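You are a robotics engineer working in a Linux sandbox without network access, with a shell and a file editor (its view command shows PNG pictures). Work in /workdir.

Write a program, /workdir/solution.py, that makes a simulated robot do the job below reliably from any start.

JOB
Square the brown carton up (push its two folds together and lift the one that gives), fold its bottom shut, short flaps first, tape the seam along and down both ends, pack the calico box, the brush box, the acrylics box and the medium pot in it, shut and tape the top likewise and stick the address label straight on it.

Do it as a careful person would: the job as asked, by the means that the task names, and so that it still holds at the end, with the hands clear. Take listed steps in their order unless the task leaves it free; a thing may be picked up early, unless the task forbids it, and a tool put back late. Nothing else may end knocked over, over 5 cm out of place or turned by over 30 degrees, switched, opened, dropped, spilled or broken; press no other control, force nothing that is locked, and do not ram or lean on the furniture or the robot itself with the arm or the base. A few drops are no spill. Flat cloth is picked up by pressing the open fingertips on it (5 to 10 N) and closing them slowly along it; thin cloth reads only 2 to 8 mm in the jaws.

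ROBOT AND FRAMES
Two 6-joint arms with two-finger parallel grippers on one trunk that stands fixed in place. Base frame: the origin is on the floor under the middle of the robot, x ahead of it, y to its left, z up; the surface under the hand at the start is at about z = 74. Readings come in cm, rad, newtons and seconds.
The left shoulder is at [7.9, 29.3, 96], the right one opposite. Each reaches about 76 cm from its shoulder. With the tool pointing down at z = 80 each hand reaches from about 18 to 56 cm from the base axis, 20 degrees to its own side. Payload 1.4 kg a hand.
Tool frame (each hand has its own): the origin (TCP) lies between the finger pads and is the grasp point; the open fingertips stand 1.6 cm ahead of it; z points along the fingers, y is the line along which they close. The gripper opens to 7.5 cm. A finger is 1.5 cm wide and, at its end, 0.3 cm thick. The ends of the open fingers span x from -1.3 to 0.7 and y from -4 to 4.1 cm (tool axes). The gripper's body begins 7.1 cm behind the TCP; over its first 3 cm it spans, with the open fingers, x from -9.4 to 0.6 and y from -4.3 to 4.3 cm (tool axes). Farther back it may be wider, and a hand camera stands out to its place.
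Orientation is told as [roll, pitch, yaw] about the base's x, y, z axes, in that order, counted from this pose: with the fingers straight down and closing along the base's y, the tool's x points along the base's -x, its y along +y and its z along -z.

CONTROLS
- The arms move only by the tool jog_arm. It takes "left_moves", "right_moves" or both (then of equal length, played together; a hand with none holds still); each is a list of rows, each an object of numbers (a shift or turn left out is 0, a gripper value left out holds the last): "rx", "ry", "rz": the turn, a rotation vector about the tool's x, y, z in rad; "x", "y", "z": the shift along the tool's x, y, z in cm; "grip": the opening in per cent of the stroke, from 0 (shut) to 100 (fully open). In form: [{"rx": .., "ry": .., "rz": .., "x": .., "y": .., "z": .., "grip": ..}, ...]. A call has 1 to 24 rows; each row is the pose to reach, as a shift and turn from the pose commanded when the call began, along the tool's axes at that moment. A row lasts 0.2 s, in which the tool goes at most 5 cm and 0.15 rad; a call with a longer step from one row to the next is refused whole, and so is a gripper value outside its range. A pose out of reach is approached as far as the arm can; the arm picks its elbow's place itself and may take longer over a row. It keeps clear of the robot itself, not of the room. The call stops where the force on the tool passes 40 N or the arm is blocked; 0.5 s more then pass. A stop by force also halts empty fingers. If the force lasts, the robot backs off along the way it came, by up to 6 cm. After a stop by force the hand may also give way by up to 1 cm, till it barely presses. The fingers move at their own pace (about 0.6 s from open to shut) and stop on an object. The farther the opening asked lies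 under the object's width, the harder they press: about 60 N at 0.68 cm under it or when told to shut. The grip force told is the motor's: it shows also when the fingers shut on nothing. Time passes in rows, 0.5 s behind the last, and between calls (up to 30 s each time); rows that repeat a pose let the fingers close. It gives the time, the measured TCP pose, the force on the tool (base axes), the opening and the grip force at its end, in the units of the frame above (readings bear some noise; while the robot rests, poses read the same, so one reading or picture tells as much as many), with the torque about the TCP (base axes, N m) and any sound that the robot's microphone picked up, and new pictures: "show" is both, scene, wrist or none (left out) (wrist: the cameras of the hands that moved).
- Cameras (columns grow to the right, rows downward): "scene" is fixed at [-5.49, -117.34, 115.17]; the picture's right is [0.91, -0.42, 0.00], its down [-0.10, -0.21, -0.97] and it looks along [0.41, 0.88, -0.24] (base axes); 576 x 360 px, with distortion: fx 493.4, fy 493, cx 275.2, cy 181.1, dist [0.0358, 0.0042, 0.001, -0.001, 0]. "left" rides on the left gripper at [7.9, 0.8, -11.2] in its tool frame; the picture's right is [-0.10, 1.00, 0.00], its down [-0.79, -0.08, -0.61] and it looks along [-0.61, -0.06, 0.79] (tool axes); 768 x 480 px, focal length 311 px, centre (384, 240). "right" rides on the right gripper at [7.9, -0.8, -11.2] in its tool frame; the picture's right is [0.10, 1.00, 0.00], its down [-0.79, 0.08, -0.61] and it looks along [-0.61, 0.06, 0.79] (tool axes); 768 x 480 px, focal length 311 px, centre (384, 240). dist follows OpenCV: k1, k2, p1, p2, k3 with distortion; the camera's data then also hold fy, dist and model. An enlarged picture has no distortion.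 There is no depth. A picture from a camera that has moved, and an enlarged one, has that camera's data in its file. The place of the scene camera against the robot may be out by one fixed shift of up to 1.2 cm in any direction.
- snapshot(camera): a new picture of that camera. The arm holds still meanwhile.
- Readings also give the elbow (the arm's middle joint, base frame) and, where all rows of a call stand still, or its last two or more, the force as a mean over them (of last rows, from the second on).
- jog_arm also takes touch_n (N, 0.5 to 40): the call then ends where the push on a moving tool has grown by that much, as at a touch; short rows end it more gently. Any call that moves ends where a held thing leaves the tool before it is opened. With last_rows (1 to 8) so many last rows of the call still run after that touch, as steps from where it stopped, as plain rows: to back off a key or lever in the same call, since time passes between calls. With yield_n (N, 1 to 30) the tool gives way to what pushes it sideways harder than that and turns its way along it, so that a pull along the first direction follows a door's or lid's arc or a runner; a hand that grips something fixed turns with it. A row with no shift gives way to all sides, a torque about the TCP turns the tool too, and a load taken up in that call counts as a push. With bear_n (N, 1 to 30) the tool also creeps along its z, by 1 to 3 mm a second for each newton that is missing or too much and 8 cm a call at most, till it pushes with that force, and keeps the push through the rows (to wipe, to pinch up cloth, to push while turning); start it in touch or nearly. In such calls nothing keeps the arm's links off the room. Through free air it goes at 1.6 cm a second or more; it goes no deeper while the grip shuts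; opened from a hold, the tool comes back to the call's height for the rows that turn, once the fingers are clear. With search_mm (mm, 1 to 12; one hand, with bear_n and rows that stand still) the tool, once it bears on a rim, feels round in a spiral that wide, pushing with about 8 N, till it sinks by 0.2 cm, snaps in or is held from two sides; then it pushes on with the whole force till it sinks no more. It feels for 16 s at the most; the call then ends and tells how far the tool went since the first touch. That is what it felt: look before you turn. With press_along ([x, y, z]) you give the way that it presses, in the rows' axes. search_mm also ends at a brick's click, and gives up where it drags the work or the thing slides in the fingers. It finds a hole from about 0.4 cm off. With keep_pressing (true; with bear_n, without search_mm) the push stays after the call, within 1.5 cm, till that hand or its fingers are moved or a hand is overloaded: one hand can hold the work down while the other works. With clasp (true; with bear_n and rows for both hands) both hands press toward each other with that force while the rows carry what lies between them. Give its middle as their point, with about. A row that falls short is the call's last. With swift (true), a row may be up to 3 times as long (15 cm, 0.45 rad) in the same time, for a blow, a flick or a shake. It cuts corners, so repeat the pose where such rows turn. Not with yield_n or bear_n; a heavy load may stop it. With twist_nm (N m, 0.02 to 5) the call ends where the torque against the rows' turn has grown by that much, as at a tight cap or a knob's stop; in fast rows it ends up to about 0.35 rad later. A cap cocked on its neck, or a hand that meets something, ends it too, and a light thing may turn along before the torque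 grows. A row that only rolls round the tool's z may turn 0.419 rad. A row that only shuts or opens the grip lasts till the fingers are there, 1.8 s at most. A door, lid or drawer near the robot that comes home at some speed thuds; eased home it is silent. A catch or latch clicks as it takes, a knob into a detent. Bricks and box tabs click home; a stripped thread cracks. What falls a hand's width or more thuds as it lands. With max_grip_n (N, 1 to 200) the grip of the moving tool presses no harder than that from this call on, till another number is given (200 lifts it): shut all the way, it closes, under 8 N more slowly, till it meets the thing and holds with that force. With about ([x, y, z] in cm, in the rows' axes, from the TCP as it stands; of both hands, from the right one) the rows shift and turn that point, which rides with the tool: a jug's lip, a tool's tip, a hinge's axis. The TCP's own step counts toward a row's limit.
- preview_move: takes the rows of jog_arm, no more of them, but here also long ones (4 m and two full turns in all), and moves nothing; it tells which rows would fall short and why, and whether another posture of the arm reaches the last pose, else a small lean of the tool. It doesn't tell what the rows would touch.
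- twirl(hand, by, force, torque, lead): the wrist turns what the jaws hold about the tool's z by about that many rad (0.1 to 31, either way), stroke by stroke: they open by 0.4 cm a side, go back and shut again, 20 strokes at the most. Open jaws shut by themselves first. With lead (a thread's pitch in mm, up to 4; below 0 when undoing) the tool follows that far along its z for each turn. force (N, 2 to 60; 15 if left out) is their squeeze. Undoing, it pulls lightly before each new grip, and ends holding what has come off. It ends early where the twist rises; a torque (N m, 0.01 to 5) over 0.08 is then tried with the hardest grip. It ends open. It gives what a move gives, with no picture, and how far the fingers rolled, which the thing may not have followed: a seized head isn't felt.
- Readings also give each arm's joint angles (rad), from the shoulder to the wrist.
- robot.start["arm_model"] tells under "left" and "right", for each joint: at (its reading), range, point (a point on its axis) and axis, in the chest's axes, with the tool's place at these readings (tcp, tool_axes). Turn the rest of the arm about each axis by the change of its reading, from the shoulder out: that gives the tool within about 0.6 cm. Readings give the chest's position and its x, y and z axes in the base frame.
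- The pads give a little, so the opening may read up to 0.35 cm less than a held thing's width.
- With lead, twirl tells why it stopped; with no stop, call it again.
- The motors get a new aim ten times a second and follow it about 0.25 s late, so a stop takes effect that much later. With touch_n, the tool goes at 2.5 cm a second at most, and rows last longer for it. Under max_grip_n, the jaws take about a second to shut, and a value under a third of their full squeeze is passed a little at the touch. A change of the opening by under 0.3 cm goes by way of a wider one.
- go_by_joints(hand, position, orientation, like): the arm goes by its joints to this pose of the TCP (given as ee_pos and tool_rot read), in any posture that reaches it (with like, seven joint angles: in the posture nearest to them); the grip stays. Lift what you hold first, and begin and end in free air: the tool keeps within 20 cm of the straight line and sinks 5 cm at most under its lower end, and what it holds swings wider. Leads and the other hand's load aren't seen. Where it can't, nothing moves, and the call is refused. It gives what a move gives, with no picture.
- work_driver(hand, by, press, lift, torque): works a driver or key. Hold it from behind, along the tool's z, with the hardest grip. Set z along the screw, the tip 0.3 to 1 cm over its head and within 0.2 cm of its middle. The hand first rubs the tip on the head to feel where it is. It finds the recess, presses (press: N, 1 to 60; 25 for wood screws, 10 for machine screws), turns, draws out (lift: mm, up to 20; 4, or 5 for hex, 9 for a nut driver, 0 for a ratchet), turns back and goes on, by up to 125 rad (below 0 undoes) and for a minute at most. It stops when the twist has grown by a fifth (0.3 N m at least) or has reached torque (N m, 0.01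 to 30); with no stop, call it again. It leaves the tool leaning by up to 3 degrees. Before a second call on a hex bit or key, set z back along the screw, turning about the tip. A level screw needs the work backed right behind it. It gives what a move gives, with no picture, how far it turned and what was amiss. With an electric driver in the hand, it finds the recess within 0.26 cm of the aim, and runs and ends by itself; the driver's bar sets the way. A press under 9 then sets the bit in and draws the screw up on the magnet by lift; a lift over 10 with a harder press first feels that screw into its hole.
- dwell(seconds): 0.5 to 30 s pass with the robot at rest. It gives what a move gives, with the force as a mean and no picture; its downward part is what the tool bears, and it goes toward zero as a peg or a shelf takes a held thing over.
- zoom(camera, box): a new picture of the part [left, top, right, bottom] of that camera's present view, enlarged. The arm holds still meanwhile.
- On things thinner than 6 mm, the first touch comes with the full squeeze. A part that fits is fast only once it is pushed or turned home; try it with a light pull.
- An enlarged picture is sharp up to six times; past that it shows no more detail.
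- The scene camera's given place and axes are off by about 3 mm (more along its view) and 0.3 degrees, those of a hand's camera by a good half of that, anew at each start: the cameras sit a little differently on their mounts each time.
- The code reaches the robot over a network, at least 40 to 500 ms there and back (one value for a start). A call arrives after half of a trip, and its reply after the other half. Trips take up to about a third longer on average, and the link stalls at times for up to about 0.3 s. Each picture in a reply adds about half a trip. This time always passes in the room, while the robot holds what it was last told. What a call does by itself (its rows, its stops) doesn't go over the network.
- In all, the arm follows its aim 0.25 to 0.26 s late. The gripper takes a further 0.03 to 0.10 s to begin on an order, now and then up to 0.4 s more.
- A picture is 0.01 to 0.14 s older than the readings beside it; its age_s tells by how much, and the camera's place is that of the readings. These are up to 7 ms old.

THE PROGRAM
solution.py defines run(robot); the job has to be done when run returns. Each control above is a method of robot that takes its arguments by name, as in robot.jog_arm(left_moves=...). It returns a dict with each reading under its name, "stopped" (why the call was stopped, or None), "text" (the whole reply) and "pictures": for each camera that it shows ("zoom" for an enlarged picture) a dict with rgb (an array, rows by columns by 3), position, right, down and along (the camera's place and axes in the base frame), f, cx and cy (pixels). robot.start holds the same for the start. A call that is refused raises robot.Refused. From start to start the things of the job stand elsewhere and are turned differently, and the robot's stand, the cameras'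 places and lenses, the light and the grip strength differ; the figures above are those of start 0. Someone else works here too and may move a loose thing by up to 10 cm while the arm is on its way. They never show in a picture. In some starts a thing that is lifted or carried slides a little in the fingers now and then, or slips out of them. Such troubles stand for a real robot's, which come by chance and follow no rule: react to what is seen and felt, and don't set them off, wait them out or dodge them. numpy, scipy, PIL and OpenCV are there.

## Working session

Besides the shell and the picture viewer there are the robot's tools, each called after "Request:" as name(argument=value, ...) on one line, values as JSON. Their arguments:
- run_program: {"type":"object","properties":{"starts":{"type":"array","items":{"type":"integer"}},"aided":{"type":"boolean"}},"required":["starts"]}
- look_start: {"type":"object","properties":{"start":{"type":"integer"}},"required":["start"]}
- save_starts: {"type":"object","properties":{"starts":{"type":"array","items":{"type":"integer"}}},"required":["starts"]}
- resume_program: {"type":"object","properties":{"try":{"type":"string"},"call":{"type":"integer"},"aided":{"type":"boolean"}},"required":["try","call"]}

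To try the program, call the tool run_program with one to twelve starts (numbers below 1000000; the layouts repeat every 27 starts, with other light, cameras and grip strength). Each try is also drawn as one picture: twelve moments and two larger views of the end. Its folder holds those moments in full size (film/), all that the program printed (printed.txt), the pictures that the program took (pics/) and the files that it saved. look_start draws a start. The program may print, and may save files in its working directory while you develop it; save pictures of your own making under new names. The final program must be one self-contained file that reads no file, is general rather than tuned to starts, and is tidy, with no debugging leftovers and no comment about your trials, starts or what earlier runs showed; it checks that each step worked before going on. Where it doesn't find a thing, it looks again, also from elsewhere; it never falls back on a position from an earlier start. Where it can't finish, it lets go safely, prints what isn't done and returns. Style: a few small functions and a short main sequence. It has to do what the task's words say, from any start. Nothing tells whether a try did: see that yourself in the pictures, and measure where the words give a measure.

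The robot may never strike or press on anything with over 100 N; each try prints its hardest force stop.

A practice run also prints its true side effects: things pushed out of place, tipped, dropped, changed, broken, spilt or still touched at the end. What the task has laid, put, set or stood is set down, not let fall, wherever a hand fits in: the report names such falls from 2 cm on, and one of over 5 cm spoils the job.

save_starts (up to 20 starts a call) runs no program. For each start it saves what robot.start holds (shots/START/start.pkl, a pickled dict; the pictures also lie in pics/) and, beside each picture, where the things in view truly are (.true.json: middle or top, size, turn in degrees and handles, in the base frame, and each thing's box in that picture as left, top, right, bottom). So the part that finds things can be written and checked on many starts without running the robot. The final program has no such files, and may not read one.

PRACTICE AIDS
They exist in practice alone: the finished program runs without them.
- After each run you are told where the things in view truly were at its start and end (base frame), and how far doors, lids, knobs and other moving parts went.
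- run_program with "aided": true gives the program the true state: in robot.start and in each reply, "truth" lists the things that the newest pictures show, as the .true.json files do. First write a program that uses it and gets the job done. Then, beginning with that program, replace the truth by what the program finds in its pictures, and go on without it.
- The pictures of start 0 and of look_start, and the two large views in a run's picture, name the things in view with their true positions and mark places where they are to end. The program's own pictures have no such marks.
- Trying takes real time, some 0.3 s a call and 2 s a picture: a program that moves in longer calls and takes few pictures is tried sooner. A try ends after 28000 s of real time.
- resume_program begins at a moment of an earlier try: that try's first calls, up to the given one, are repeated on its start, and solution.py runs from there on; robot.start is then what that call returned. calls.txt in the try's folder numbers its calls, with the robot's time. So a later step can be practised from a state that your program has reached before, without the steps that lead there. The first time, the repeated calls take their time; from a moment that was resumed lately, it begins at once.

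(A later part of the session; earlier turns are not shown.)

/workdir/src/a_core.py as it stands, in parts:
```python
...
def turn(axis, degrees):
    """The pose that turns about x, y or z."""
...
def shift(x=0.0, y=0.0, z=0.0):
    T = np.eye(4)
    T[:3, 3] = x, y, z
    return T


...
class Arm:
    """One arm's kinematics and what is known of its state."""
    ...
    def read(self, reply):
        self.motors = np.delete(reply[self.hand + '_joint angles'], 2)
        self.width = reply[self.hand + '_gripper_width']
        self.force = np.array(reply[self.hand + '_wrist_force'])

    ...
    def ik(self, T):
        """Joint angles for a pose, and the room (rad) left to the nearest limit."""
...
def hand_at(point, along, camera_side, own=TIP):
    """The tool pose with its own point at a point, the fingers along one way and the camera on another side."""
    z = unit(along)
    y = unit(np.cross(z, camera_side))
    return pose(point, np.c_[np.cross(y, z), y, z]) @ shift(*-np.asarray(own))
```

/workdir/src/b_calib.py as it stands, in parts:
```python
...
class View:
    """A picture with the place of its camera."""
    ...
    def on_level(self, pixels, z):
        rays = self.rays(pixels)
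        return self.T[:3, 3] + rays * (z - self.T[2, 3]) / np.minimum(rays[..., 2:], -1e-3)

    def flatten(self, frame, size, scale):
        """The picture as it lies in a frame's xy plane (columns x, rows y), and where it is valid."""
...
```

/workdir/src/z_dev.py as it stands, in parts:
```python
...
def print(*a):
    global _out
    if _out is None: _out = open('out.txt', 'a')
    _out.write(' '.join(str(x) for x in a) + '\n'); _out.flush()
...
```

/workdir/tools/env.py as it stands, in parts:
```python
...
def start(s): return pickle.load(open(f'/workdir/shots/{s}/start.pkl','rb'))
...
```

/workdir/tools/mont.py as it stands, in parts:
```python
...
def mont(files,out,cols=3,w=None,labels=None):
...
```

View /workdir/tmp/a.png

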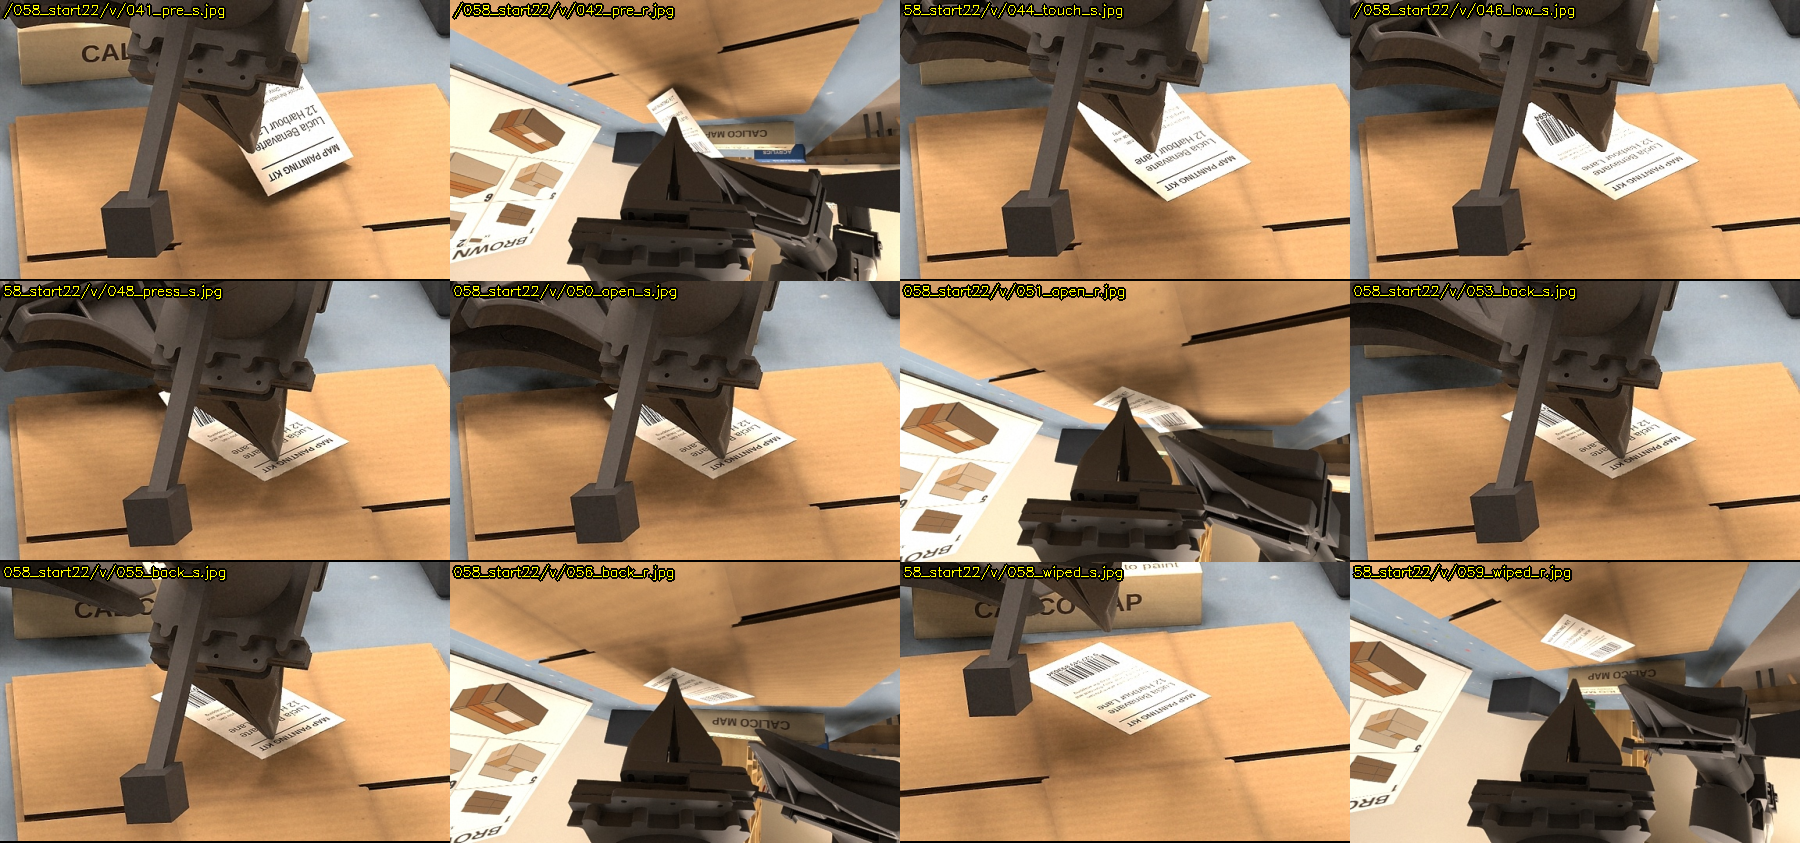

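```bash
cd /workdir
cat runs/055_start22/out.txt | cut -c1-260; for r in runs/01[4-9]* runs/02[01]*; do echo $r; grep -h '^\[' $r/out.txt | cut -c1-230 | head -12; done
```

```text
[18 30s] touch | l [42.2 -0.5 75.7] d[-0.7 -0.1 -0. ] a[-0.2  1.5  1.2] F[-1.  2. 20.] w0.0 | r [ 53.2 -38.1  75.6] d[-0.1 -0.5 -0.3] a[-1.   0.2 -0.7] F[ 2. -1. -1.] w0.0 | C[47.9, -12.0, 74.2] y-74 t0 W 2 178 2 B l0 r-0 f0? b0 T l0 r-0 f0? b0?
[19 32s] 12 | l [42.2 -0.5 75.8] d[-0.6 -0.1  0.1] a[ 0.1  1.1 -0. ] F[-6. 14. 14.] w0.0 | r [ 52.9 -36.5  75.4] d[-0.5  1.1 -0.4] a[1.5 0.8 0.7] F[  4. -12.   0.] w0.0 | C[47.7, -11.0, 74.2] y-74 t0 W 2 178 2 B l0 r-0 f0 b0 T l0 r-0 f0? b0?
[20 34s] bear0 | l [42.2 -0.5 75.7] d[-0.7 -0.1  0. ] a[ 0.2  1.2 -0.1] F[-5. 15. 15.] w0.0 | r [ 52.8 -35.6  75.9] d[-0.6  2.   0.1] a[-3.6 -2.  -2.4] F[  7. -21.   0.] w0.0 | C[47.7, -11.0, 74.2] y-75 t0 W 4 176 4 B l0 r-0 f0 b0 T l0 r-0 f0? b0?
3.9 0
[22 37s] bear2 | l [42.2 -0.4 75.7] d[-0.6  0.   0. ] a[ 0.4  1.3 -0.2] F[-6. 14. 14.] w0.0 | r [ 54.2 -33.5  80. ] d[0.9 4.1 4.1] a[-5.1 -7.4 -4.1] F[  7. -24.   6.] w0.0 | C[48.1, -10.6, 74.2] y-72 t0 W 20 160 20 B l0 r-0 f0 b0 T l0 r-0 f0? b0?
20.3 0
end 23 calls 37 s real 18 cpu 1
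runs/014_start22
[16 25s] above | l [ 33.  -13.   80.8] d[-1.  -0.1 -0.6] a[ 0.5  1.  -0.3] F[-1.  0.  1.] w0.0 | r [ 57.4 -41.8  82.2] d[ 5.6 -2.9 -2.6] a[ -7.  -17.6  -0.8] F[0. 1. 2.] w7.46 | C[47.9, -12.0, 74.2] y-74 t0 W 2 178 2 B l0 r-0 f0 b
[17 27s] low | l [ 33.1 -13.1  76.1] d[-1.  -0.1  0.8] a[ 0.4  1.1 -0.1] F[-1.  2.  9.] w0.0 | r [ 53.4 -38.   79.2] d[ 1.1 -0.1  1.4] a[ 2.1 -4.1 -1. ] F[-2. -2.  8.] w7.42 | C[47.9, -12.0, 74.2] y-74 t0 W 2 178 2 B l0 r-0 f0 b0 
[-14.5, 2.14, 0.74] [-0.7, -27.86, 1.41]
[18 29s] shave | l [ 35.9 -12.2  76.8] d[0.  0.2 0. ] a[-0.   0.5 -0.2] F[-2.  2.  0.] w0.0 | C[48.5, -12.1, 74.2] y-75 t0 W 2 178 2 B l0 r-0 f0 b0 T l0? r-0 f0? b0?
[-11.5, 2.22, 1.47]
[20 32s] pin | l [ 36.  -12.5  76.4] d[ 0.1 -0.1 -0. ] a[-0.4 -0.1 -1.2] F[-2.  2. 14.] w0.0 | C[48.7, -12.2, 74.2] y-76 t0 W 2 178 2 B l0 r-0 f-0 b0 T l0? r-0 f0? b0?
[-11.52, 1.86, 1.04]
[22 34s] push | l [ 36.  -12.5  76.4] d[ 0.1 -0.1 -0. ] a[-0.5  0.1 -1.3] F[-2.  2. 16.] w0.0 | r [ 52.7 -36.8  79.2] d[ 1.  -1.  -0.1] a[-0.6 -3.9 -0.7] F[ 3. -5.  1.] w7.49 | C[48.7, -12.2, 74.2] y-76 t0? W 2 178 2 B l0 r-0 f-0 
[-1.13, -26.65, 1.4]
[24 37s] 25 | l [ 36.  -12.5  76.4] d[ 0.1 -0.1 -0. ] a[-0.5  0.1 -1.3] F[-2.  2. 15.] w0.0 | r [ 51.4 -34.   83.1] d[ 0.2  0.  -0.6] a[-0.1 -0.1 -0. ] F[ 3. -2. -1.] w7.49 | C[48.7, -12.2, 74.2] y-76 t0? W 2 178 2 B l0 r-0 f-0 b0
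runs/015_start22
[23 36s] low | l [ 36.  -12.5  76.4] d[ 0.1 -0.1 -0. ] a[-0.5  0.1 -1.3] F[-2. -0. 14.] w0.0 | r [ 51.2 -39.8  76.2] d[-0.4 -0.2  0.4] a[ 0.5  1.5 -1.6] F[-1. -1.  3.] w2.28 | C[48.7, -12.2, 74.2] y-76 t0? W 2 178 2 B l0 r-0 f-0 b
[-3.46, -27.85, 0.41]
[24 37s] push | l [ 35.9 -12.6  76.4] d[ 0.  -0.1 -0. ] a[-0.6  0.2 -1.4] F[-2.  2. 15.] w0.0 | r [ 51.1 -38.2  76.1] d[ 0.1 -0.8 -0.1] a[-1.4 -0.5 -0.7] F[ 2. -4.  1.] w2.31 | C[48.7, -12.2, 74.2] y-76 t0? W 2 178 2 B l0 r-0 f-0 
[-3.14, -26.35, 0.31]
[26 40s] 15 | l [ 35.7 -12.6  76.4] d[-0.2 -0.1 -0. ] a[-0.7  0.9 -1.6] F[-3.  0. 14.] w0.0 | r [ 50.6 -38.2  78.1] d[-0.1 -1.7 -1.7] a[-4.2 -0.1 -0.4] F[ 3. -4. -3.] w2.34 | C[48.7, -12.2, 74.2] y-76 t0? W 2 178 2 B l2 r-0 f-1 b0
[29 42s] 25 | l [ 35.5 -12.5  76. ] d[-0.4 -0.1 -0.4] a[-0.5  1.4 -1.7] F[-2.  2. 16.] w0.0 | r [ 49.8 -35.8  81. ] d[-0.6 -0.3 -0.9] a[-1.9  2.2 -0.1] F[ 2. -2. -0.] w2.31 | C[49.3, -9.8, 74.2] y-79 t0 W 2 178 2 B l0 r0 f0 b0 T l
runs/016_start22
[23 35s] low | l [ 35.9 -12.6  76.4] d[ 0.  -0.1 -0. ] a[-0.6  0.2 -1.4] F[-1.  1. 14.] w0.0 | r [ 45.2 -42.   76.3] d[-0.4 -0.3  0.4] a[-0.3 -0.1  0.1] F[-1.  0.  4.] w2.28 | C[48.7, -12.2, 74.2] y-76 t0? W 2 178 2 B l0 r0 f-0 b0
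[-9.99, -28.01, 0.41]
[24 37s] push | l [ 35.9 -12.6  76.4] d[ 0.  -0.1 -0. ] a[-0.6  0.2 -1.4] F[-2.  2. 15.] w0.0 | r [ 44.9 -39.6  76.2] d[ 0.  -0.6 -0.1] a[-0.8 -0.4 -0.7] F[ 0. -4.  0.] w2.31 | C[48.7, -12.2, 74.2] y-76 t0? W 2 178 2 B l0 r0 f-0 b
[-9.63, -25.66, 0.29]
[26 40s] 15 | l [ 35.9 -12.5  76.5] d[-0.  -0.1  0.1] a[-0.5  0.4 -1.4] F[-3.  2. 18.] w0.0 | r [ 44.7 -39.5  77.9] d[ 0.1 -1.2 -1.9] a[-2.9 -1.5  0.1] F[ 3. -4. -5.] w2.38 | C[48.7, -12.2, 74.2] y-76 t0? W 4 176 4 B l5 r4 f-4 b-3
[29 42s] 25 | l [ 35.9 -12.5  76.8] d[-0.  -0.1  0.4] a[-0.5  0.3 -1.3] F[-3.  3. 19.] w0.0 | r [ 44.8 -39.2  79.9] d[ 0.5 -1.8 -2.1] a[-4.1 -2.5  0.4] F[ 4. -6. -5.] w2.38 | C[48.7, -12.2, 74.2] y-76 t0? W 4 176 4? B l6 r4 f-5 b-
runs/017_start22
[22 33s] lean | l [ 35.7 -12.6  76.4] d[0.2 0.  0. ] a[-0.1 -0.3 -1.5] F[ 1. -2.  7.] w0.0 | C[48.7, -12.2, 74.2] y-76 t0? W 2 178 2 B l0 r-0 f-0 b0 T l0? r-0 f0? b0
[-11.41, 1.94, 1.14]
[24 37s] low | l [ 35.4 -12.5  76.4] d[-0.   0.1  0. ] a[ 0.6 -0.7 -1.8] F[ 1. -2.  9.] w0.0 | r [ 44.9 -42.1  76.3] d[-0.7 -0.5  0.4] a[ 0.1  0.5 -0.4] F[-2.  0.  5.] w2.24 | C[48.7, -12.2, 74.2] y-76 t0? W 2 178 2 B l0 r0 f-0 b0
[-10.28, -28.05, 0.42]
[25 39s] push | l [ 35.4 -12.5  76.4] d[0.  0.1 0. ] a[ 0.6 -0.8 -1.7] F[ 1. -2. 10.] w0.0 | r [ 44.8 -39.4  76.2] d[-0.1 -0.4 -0.1] a[-0.6 -0.1 -0.4] F[ 1. -3.  1.] w2.28 | C[48.7, -12.2, 74.2] y-76 t0? W 2 178 2 B l0 r0 f-0 b-0 
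[-9.66, -25.4, 0.3]
[27 41s] 15 | l [ 35.5 -12.5  76.4] d[0.  0.1 0. ] a[ 0.6 -0.9 -1.7] F[ 1. -1. 10.] w0.0 | r [ 44.8 -39.1  79. ] d[ 0.2 -0.8 -0.8] a[-1.4 -1.3 -0.4] F[ 3. -5. -2.] w2.31 | C[48.7, -12.2, 74.2] y-76 t0? W 13 167 13 B l0 r1 f-1 b-0 
[30 44s] 25 | l [ 35.4 -12.4  76.3] d[-0.   0.1 -0. ] a[ 0.7 -0.9 -1.7] F[ 0. -1. 10.] w0.0 | r [ 44.7 -38.3  81.2] d[ 0.3 -1.  -0.7] a[-1.7 -1.6 -0.6] F[ 3. -4. -1.] w2.31 | C[48.7, -12.2, 74.2] y-76 t0? W 22 158 22 B l0 r1 f-1 b
[33 46s] 60 | l [ 35.4 -12.4  76.3] d[-0.1  0.2 -0. ] a[ 1.  -0.9 -1.7] F[ 1. -1. 10.] w0.0 | r [ 43.5 -33.2  87. ] d[ 0.8 -1.4 -0.5] a[-2.7 -2.6 -0.4] F[ 3. -5.  1.] w2.31 | C[48.6, -11.9, 74.2] y-76 t0 W 53 127 53 B l0 r4 f-0 b-
[34 46s]  | C[48.6, -11.9, 74.2] y-76 t0 W 53 127 53 B l0 r4 f-0 b-0 T l0? r-0 f0? b0
[35 50s] back | l [ 35.4 -12.4  76.4] d[-0.   0.2  0. ] a[ 1.  -1.  -1.6] F[ 1. -1. 10.] w0.0 | r [ 44.6 -37.4  81.6] d[ 0.3 -0.6 -0.1] a[-0.9 -1.3 -0.4] F[-1.  1.  1.] w2.31 | C[48.6, -11.9, 74.2] y-76 t0 W 25 155 25 B l0 r2 f0 b
[36 53s] 90 | l [ 35.5 -12.   76.4] d[0.  0.6 0. ] a[ 2.1 -1.4 -1.3] F[ 1. -1. 10.] w0.0 | r [ 41.3 -26.   89.4] d[ 0.3 -0.4  0.2] a[-0.4 -1.1 -0.5] F[ 2. -3.  3.] w2.31 | C[48.6, -11.4, 74.4] y-75 t2 W 85 95 85 B l0 r5 f2 b2 T l0
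runs/018_start22
[34 47s] 75 | l [ 35.4 -12.1  76.3] d[-0.1  0.5 -0. ] a[ 1.9 -1.4 -1.4] F[-0. -0. 11.] w0.0 | r [ 43.2 -30.7  88.3] d[ 1.3 -1.9 -0.4] a[-3.7 -4.3 -1.1] F[ 2. -6.  0.] w2.38 | C[48.6, -11.5, 74.2] y-76 t0 W 62 118 62 B l7 r5 f-1 b0
[36 48s] released | l [ 35.6 -12.1  76.5] d[0.1 0.5 0.1] a[ 1.9 -2.1 -1.3] F[-1. -0.  2.] w0.0 | r [ 42.5 -32.1  87.8] d[0. 0. 0.] a[0. 0. 0.] F[ 0. -1. -1.] w2.28 | C[48.6, -11.5, 74.2] y-76 t0 W 18 162 18 B l-1 r1 f-0 b-0 T l0 r
[38 54s] later | l [ 35.6 -12.1  76.5] d[0.1 0.5 0.1] a[ 1.9 -2.1 -1.3] F[-1. -0.  2.] w0.0 | r [ 42.5 -32.1  87.8] d[0. 0. 0.] a[0. 0. 0.] F[ 0. -1. -1.] w2.28 | C[48.6, -11.5, 74.2] y-76 t0 W 18 162 18 B l-1 r1 f-0 b-0 T l0 r-0?
[42 63s] 100 | l [ 39.8 -15.2  76.1] d[ 1.   0.3 -0. ] a[ 3.  -0.2 -1.3] F[-3.  2.  5.] w0.0 | r [ 47.2 -22.1  87.1] d[0.4 1.3 0.3] a[-1.  -0.6 -0.4] F[ 2. -1. -0.] w0.0 | C[53.1, -13.7, 74.2] y-74 t0 W 8 172 8 B l-1 r0 f-0 b0 T l
[44 68s] back | l [ 39.8 -15.3  76.1] d[1.1 0.2 0.1] a[ 2.8 -0.3 -1.3] F[-2.  2.  5.] w0.0 | r [ 52.1 -39.5  85.7] d[0.5 0.5 1.2] a[-0.6 -1.9 -0.6] F[-2.  4.  0.] w0.0 | C[53.1, -13.8, 74.2] y-74 t0? W 8 172 8 B l-1 r0 f-0 b0 T l0
[48 76s] 125 | l [ 39.9 -15.3  76. ] d[ 1.1  0.3 -0.1] a[ 2.8 -0.  -1.5] F[-3.  2.  6.] w0.0 | r [ 46.1 -17.2  85.5] d[0.7 1.2 0.6] a[-0.9 -1.2 -0.7] F[ 1. -2.  0.] w0.0 | C[53.1, -13.8, 74.2] y-74 t0? W 6 174 6 B l-1 r0 f-0 b0 T 
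[50 82s] back | l [ 39.8 -15.4  76. ] d[ 1.   0.2 -0.1] a[ 2.9 -0.1 -1.6] F[-3.  3.  7.] w0.0 | r [ 52.1 -39.4  85.7] d[0.5 0.6 1.2] a[-0.8 -2.  -0.6] F[-3.  3. -0.] w0.0 | C[53.1, -13.8, 74.2] y-74 t0? W 6 174 6 B l-1 r0 f-0 b0 T
[54 91s] 145 | l [ 39.8 -15.4  76.1] d[ 1.1  0.1 -0. ] a[ 2.7 -0.2 -1.6] F[-3.  2.  6.] w0.0 | r [ 45.3 -14.7  82.7] d[0.7 1.1 0.3] a[-1.2 -1.4 -0.5] F[ 1. -0.  2.] w0.0 | C[53.1, -13.8, 74.2] y-74 t0? W 6 174 6 B l-1 r0 f-0 b0 T 
[57 98s] back | l [ 39.8 -15.4  76.1] d[ 1.1  0.1 -0. ] a[ 2.7 -0.3 -1.5] F[-3.  2.  6.] w0.0 | r [ 52.1 -39.5  85.6] d[0.5 0.5 1.1] a[-0.6 -1.7 -0.6] F[-2.  3.  0.] w0.0 | C[53.1, -13.8, 74.2] y-74 t0? W 6 174 6 B l-1 r0 f-0 b0 T
[58 98s]  | C[53.1, -13.8, 74.2] y-74 t0? W 6 174 6 B l-1 r0 f-0 b0 T l-0? r-0 f0? b0
runs/019_start22
[35 50s] 110 | l [ 35.  -12.6  76. ] d[-0.3  0.1 -0.2] a[ 1.9 -1.5 -1.7] F[ 0. -0. 14.] w0.0 | r [ 40.2 -21.4  89.1] d[ 0.5 -0.2  0.4] a[ 0.3 -2.  -0.3] F[ 2. -2.  1.] w2.28 | C[48.6, -12.1, 74.2] y-76 t1 W 107 73 107 B l0 r6 f0 b
[37 51s] 110 | l [ 35.  -12.5  76. ] d[-0.2  0.1 -0.1] a[ 2.  -1.6 -1.7] F[-1.  0. 14.] w0.0 | r [ 40.2 -21.4  89.1] d[ 0.5 -0.2  0.3] a[ 0.3 -1.6 -0.6] F[ 1. -2.  1.] w2.28 | C[48.6, -12.1, 74.2] y-76 t1 W 107 73 107 B l0 r6 f0 b
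[40 56s] back | l [ 34.9 -12.6  76. ] d[-0.4  0.  -0.1] a[ 2.1 -1.8 -1.8] F[-0.  0. 14.] w0.0 | r [ 43.7 -34.8  84.6] d[ 0.3 -0.9  1.5] a[ 2.  -0.9 -2.4] F[-0. -4.  5.] w2.11 | C[48.6, -12.0, 74.2] y-76 t0 W 44 136 44 B l0 r-4 f-1
[42 61s] 135 | l [ 34.8 -11.4  75.7] d[-0.4  1.2 -0.5] a[ 4.9 -2.2 -1.1] F[-2.  0. 14.] w0.0 | r [ 38.4 -21.4  85.5] d[-0.7 -2.5  2.5] a[ 1.3  3.  -4.6] F[-11. -26.  26.] w1.82 | C[48.2, -2.1, 74.2] y-90 t1 W 53 127 53 B l-1 r-4 f
[45 66s] back | l [ 34.8 -11.5  75.7] d[-0.4  1.1 -0.5] a[ 4.9 -2.4 -1.2] F[-1.  0. 15.] w0.0 | r [ 42.  -29.1  86.7] d[-0.3  1.   1. ] a[ 4.3  1.  -0.6] F[-2.  2.  1.] w1.29 | C[51.8, -7.0, 75.9] y-90 t9 W 31 149 31 B l-0 r-11 f1
[47 70s] 155 | l [ 35.  -11.5  76.1] d[-0.2  1.1 -0.1] a[ 4.8 -3.1 -0.8] F[-0.  1.  1.] w0.0 | r [ 37.8 -20.2  84.7] d[0. 0. 0.] a[0. 0. 0.] F[-2. -2.  0.] w1.45 | C[50.2, -0.4, 74.4] y-97 t1 W 44 136 44 B l1 r-8 f1 b14 T l0? r-0 
[50 75s] back | l [ 35.  -11.5  76.1] d[-0.2  1.1 -0.1] a[ 4.8 -3.1 -0.8] F[-1.  0.  0.] w0.0 | r [ 41.1 -26.   87. ] d[-0.1  0.4  0.7] a[1.8 1.2 0.1] F[-2.  1. -0.] w1.22 | C[53.2, -5.2, 76.0] y-95 t9 W 34 146 34 B l1 r-12 f1 b16
[51 75s]  | C[53.2, -5.2, 76.0] y-95 t9 W 34 146 34 B l1 r-12 f1 b16 T l0? r-0 f0? b0
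runs/020_start22
[37 52s] released | l [ 35.  -12.5  76. ] d[-0.3  0.1 -0.2] a[ 2.  -1.6 -1.7] F[-2. -0. 14.] w0.0 | r [ 38.2 -27.5  94.2] d[-0.2 -0.1  0.1] a[-0.2  0.3 -0.3] F[-1.  1. -2.] w2.28 | C[48.6, -12.1, 74.2] y-76 t0 W 44 136 44 B l0 r1 
[40 57s] pin | l [ 38.4 -15.1  75.9] d[ 0.3 -0.2  0.1] a[ 1.1 -0.1 -1.6] F[-3.  2. 14.] w0.0 | C[48.6, -12.1, 74.2] y-76 t0 W 44 136 44 B l0 r1 f-0 b1 T l0 r-0? f0? b0
[44 66s] 125 | l [ 38.4 -15.   75.9] d[ 0.4 -0.1  0. ] a[ 1.3 -0.2 -1.5] F[-3.  2. 14.] w0.0 | r [ 44.9 -19.7  85.2] d[ 0.2 -0.5 -0.1] a[-0.7 -1.2 -0.4] F[ 3. -3. -0.] w0.0 | C[48.6, -12.1, 74.2] y-76 t0 W 121 59 121 B l0 r1 f-0 b
[46 71s] back | l [ 38.4 -15.1  75.9] d[ 0.3 -0.2  0. ] a[ 1.3 -0.3 -1.6] F[-2.  2. 14.] w0.0 | r [ 48.8 -33.7  83.2] d[-0.1  0.1  0.1] a[0.6 0.1 0.1] F[-1.  1.  0.] w0.0 | C[48.6, -12.1, 74.2] y-76 t0? W 60 120 60 B l0 r1 f-0 b1 
[49 78s] 145 | l [ 38.5 -15.   76. ] d[ 0.4 -0.1  0.1] a[ 1.3 -0.4 -1.4] F[-2.  2. 13.] w0.0 | r [ 44.3 -17.2  83.4] d[ 0.5 -1.   0.8] a[ 0.4 -0.2 -1.7] F[-2. -9.  7.] w0.0 | C[48.7, -11.9, 74.2] y-76 t0 W 135 45 135 B l0 r2 f-0 b
[52 84s] back | l [ 38.4 -15.   75.9] d[ 0.4 -0.1 -0. ] a[ 1.4 -0.3 -1.4] F[-3.  3. 14.] w0.0 | r [ 48.9 -34.   83.3] d[-0.  -0.2  0.2] a[ 0.6 -0.2 -0.4] F[-0.  2. -1.] w0.0 | C[48.7, -11.9, 74.2] y-76 t0 W 80 100 80 B l0 r2 f-0 b
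[54 95s]  | C[48.7, -11.9, 74.2] y-76 t0 W 80 100 80 B l0 r2 f-0 b1 T l0? r-0 f0 b0?
runs/021_start22
[54 110s] held | r [ 44.7 -17.2  83.5] d[ 0.1 -0.7  0.2] a[-0.3  0.3 -1. ] F[-1. -7.  5.] w0.0 | C[48.7, -11.8, 74.2] y-75 t0 W 135 45 135 B l0 r2 f-0 b1 T l0? r-0 f0? b0
[56 114s] back | l [ 38.7 -14.9  75.9] d[ 0.6 -0.   0.1] a[ 1.5 -0.7 -1.1] F[-2.  2. 14.] w0.0 | r [ 48.4 -30.5  85.7] d[-0.2 -0.1  0. ] a[-0.1  0.4 -0. ] F[-2.  2.  0.] w0.0 | C[48.7, -11.8, 74.2] y-75 t0 W 93 87 93 B l0 r2 f-0 b
[59 120s] 90 | r [ 40.8 -20.9  79.6] d[-4.  -1.3 -1.2] a[3.7 6.3 5.8] F[-7. -9.  3.] w0.0 | C[50.2, -9.7, 74.3] y-70 t1? W 127 53 127 B l0 r7 f-3 b1 T l6 r-0 f0? b-2
[61 124s] back | r [ 41.  -29.2  81.4] d[-0.3 -1.5  0.4] a[ 2.8 -0.4  4.5] F[-1.  2.  2.] w0.0 | C[50.3, -9.5, 74.2] y-70 t0 W 93 87 93 B l0 r2 f-0 b1 T l1? r-0 f1 b-1?
[63 126s] 150 | r [ 41.7 -20.8  80.5] d[-8.7 -0.3 -0.2] a[12.4  6.6 25.2] F[ -3. -13.  -2.] w0.0 | C[50.4, -9.5, 74.2] y-69 t0 W 90 90 90 B l0 r1 f-0 b1 T l1? r-0 f1 b-1?
[65 131s] back | r [ 37.6 -30.7  80.7] d[-3.7 -3.  -0.2] a[10.7  0.2 21.7] F[-2.  1.  1.] w0.0 | C[50.4, -9.5, 74.2] y-69 t0 W 90 90 90 B l0 r1 f-0 b1 T l1? r-0 f1 b-1?
```

```bash
cd /workdir && cat tools/mont.py; python3 -c "
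exec(open('tools/env.py').read())
ims=[]
for s in range(27):
    v=View(start(s)['pictures']['scene']); S=3.4
    im,ok=v.flatten(shift(90,0,78)@turn('z',-90)@turn('x',180),(88,80),S); im=im[:,:,::-1].copy()
    for x in range(10,90,10): cv2.line(im,(0,int((90-x)*S)),(300,int((90-x)*S)),(0,255,0) if x==50 else (120,120,120),1)
    for y in range(10,90,10): cv2.line(im,(int(y*S),0),(int(y*S),300),(0,255,0) if y==50 else (120,120,120),1)
    ims.append(im)
mont(ims,'tmp/a.png',6)
"
```

```text
import sys,cv2,numpy as np
def mont(files,out,cols=3,w=None,labels=None):
    ims=[cv2.imread(f) if isinstance(f,str) else f for f in files]
    if w is None: w=ims[0].shape[1]
    h=max(int(i.shape[0]*w/i.shape[1]) for i in ims)
    o=np.zeros(((len(ims)+cols-1)//cols*h,cols*w,3),np.uint8)
    for k,i in enumerate(ims):
        i=cv2.resize(i,(w,int(i.shape[0]*w/i.shape[1])),interpolation=cv2.INTER_AREA if w<i.shape[1] else cv2.INTER_CUBIC)
        lab=labels[k] if labels else (files[k][-28:] if isinstance(files[k],str) else str(k))
        cv2.putText(i,lab,(3,14),0,0.45,(0,0,0),3);cv2.putText(i,lab,(3,14),0,0.45,(0,255,255),1)
        o[k//cols*h:k//cols*h+i.shape[0],k%cols*w:k%cols*w+w]=i
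    cv2.imwrite(out,o)
if __name__=='__main__':
    mont(sys.argv[4:],sys.argv[1],int(sys.argv[2]),int(sys.argv[3]))
```

View /workdir/tmp/a.png

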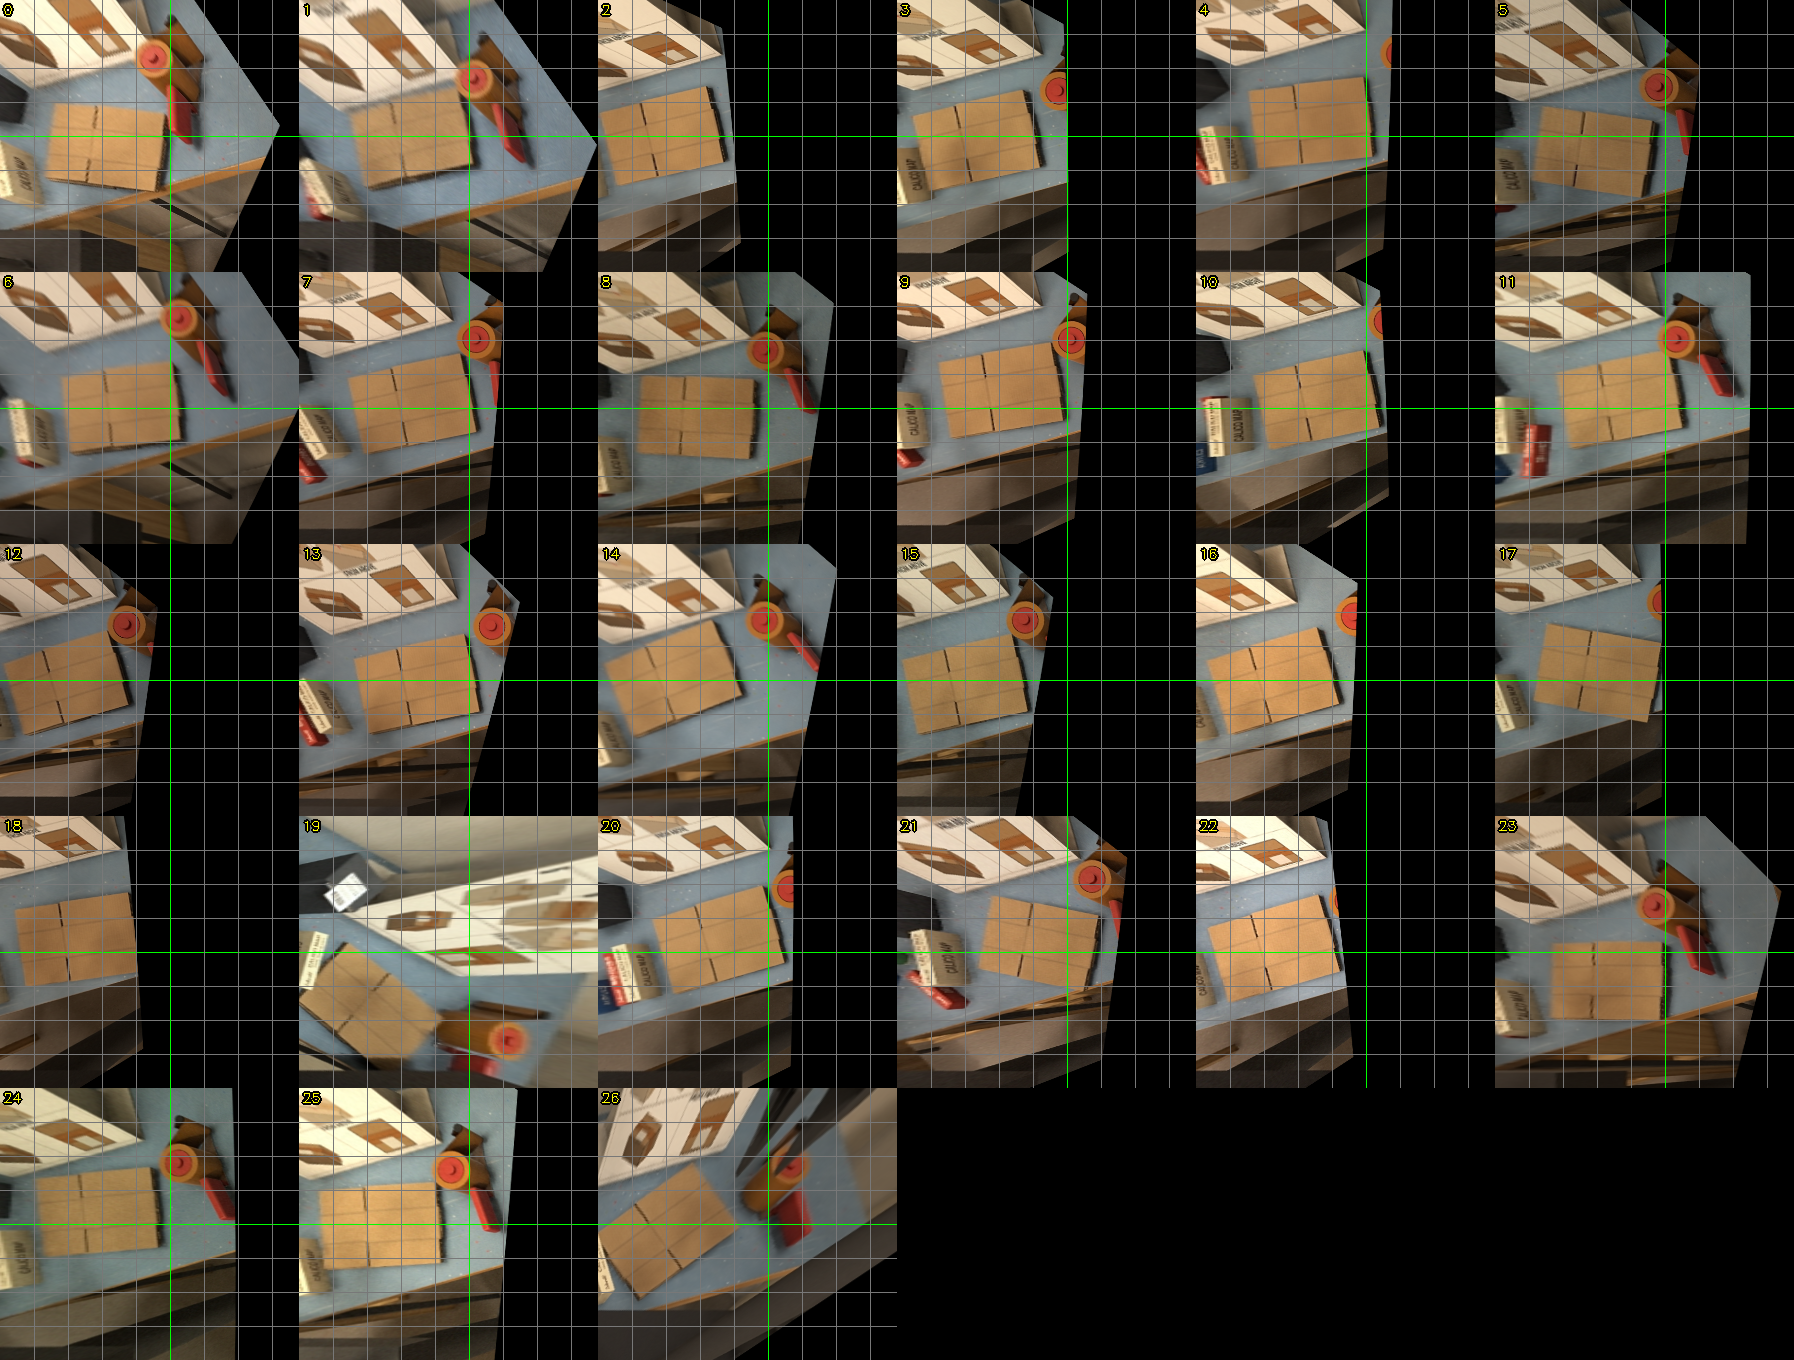

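```bash
cd /workdir && python3 tools/mont.py tmp/a.png 4 480 runs/007_start12/v/*.jpg
```

```text
(no output)
```

View /workdir/tmp/a.png

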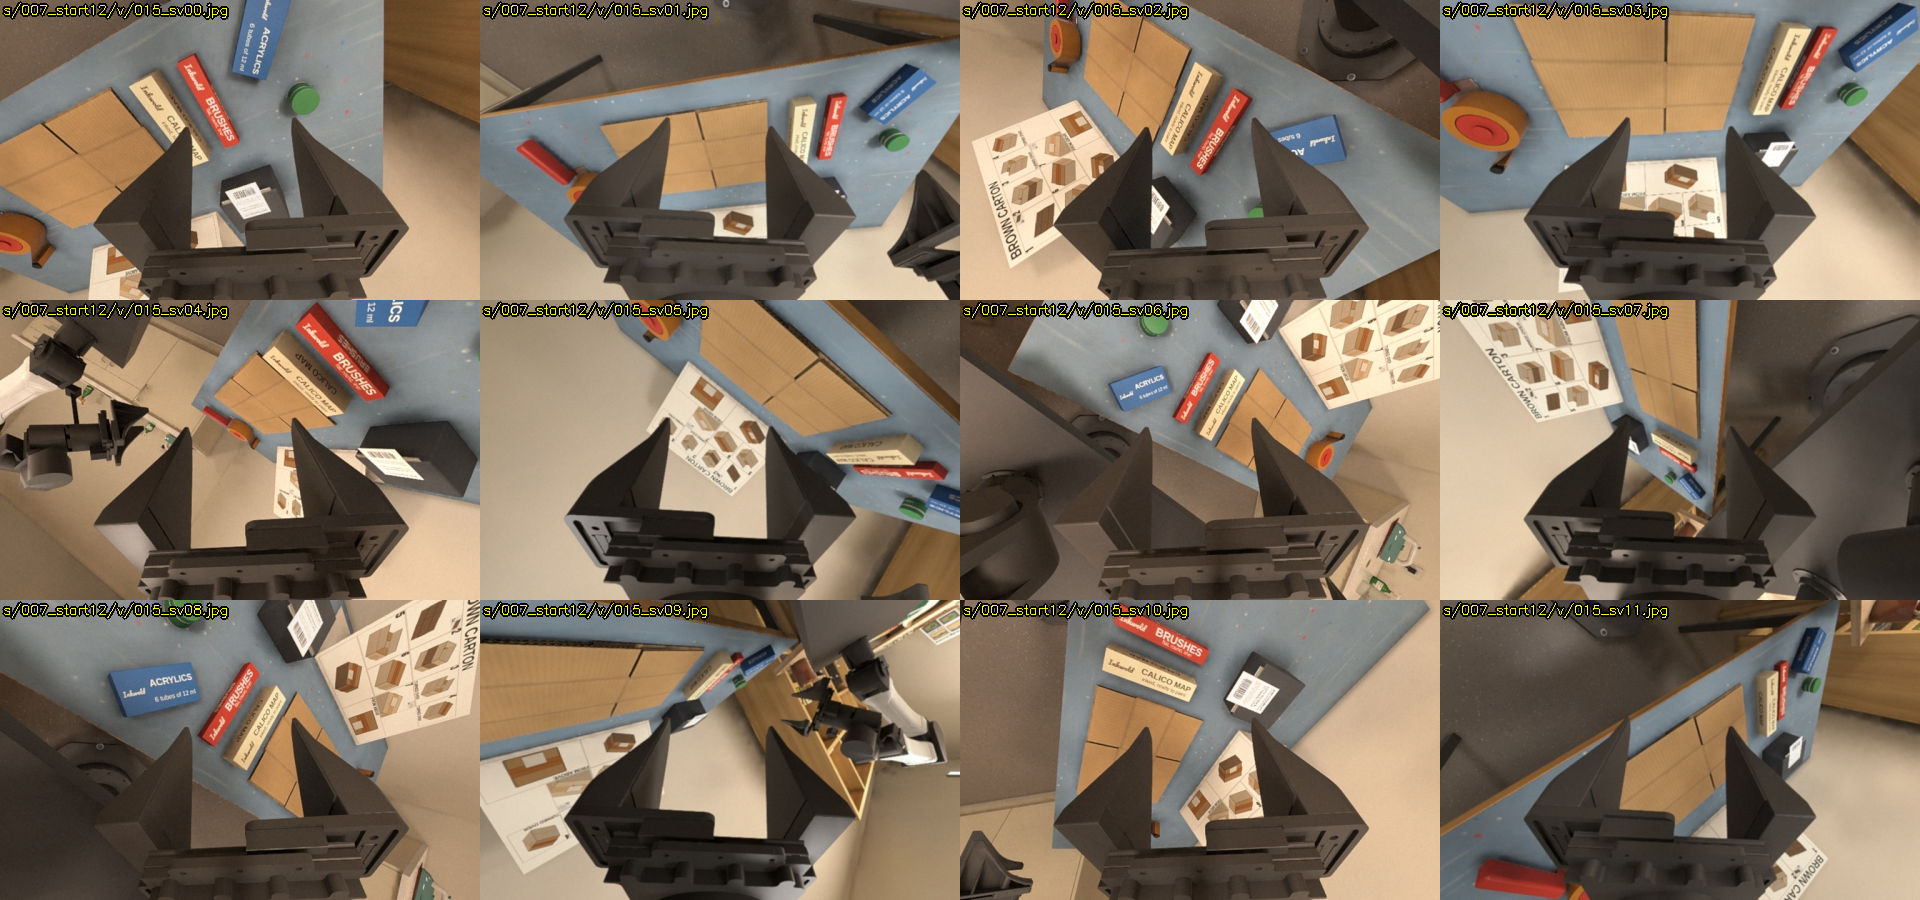

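```bash
cd /workdir && python3 -c "
exec(open('tools/env.py').read())
st=start(0)
for h,hd,d,z,p in(('left',-20,27,106,90),('left',-20,42,106,76),('right',15,34,106,84),('right',-25,46,106,72)):
    a=Arm(h,st); D=turn('z',hd); T=shift(*a.base[:2])@D@hand_at([d,0,z],turn('y',p)[:3,0],[-1,0,0]); q,room=a.ik(T)
    v=View(st['pictures'][h],a); v.T=T@a.camera
    print(h,q.round(2).tolist(),round(room,2),v.T[:3,3],np.linalg.norm(v.on_level([[384,0],[384,190],[384,340]],74)[:,:2]-a.base[:2],axis=1))
"
```

```text
left [0.35, 0.23, 1.18, 1.73, 1.57, -0.0] -0.2 [ 23.95  24.26 118.75] [18.87 43.13 83.94]
left [0.35, 0.81, 0.24, 1.85, 1.57, -0.0] -0.42 [ 35.38  20.1  116.39] [ 41.59  69.83 144.19]
right [0.26, 0.44, 0.87, 1.72, 1.57, -0.0] -0.19 [ 29.79 -24.41 117.88] [ 29.14  54.71 105.62]
right [-0.44, 0.84, 0.24, 1.74, 1.57, -0.0] -0.67 [ 36.64 -45.13 115.63] [ 47.8   78.2  175.49]
```

```bash
cd /workdir && python3 -c "
exec(open('tools/env.py').read())
st=start(0)
for h,hd,d,z,p in(('left',-20,29,107,77),('left',-20,42,103,66),('right',15,36,105,73),('right',-25,47,102,61)):
    a=Arm(h,st); D=turn('z',hd); T=shift(*a.base[:2])@D@hand_at([d,0,z],turn('y',p)[:3,0],[-1,0,0]); q,room=a.ik(T)
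    v=View(st['pictures'][h],a); v.T=T@a.camera
    print(h,q.round(2).tolist(),round(room,2),v.T[:3,3],np.linalg.norm(v.on_level([[384,0],[384,190],[384,340]],74)[:,:2]-a.base[:2],axis=1))
"
```

```text
left [0.35, 0.09, 1.29, 1.54, 1.57, -0.0] -0.0 [ 23.33  24.49 117.58] [ 28.27  56.73 128.68]
left [0.35, 0.36, 1.16, 1.21, 1.57, -0.0] 0.33 [ 33.84  20.66 111.32] [ 46.    77.98 229.8 ]
right [0.26, 0.27, 1.17, 1.41, 1.57, -0.0] 0.13 [ 29.7  -24.44 114.84] [ 36.92  66.05 154.57]
right [-0.44, 0.47, 1.07, 1.1, 1.57, -0.0] 0.44 [ 36.08 -44.87 109.2 ] [ 53.16  89.   403.22]
```

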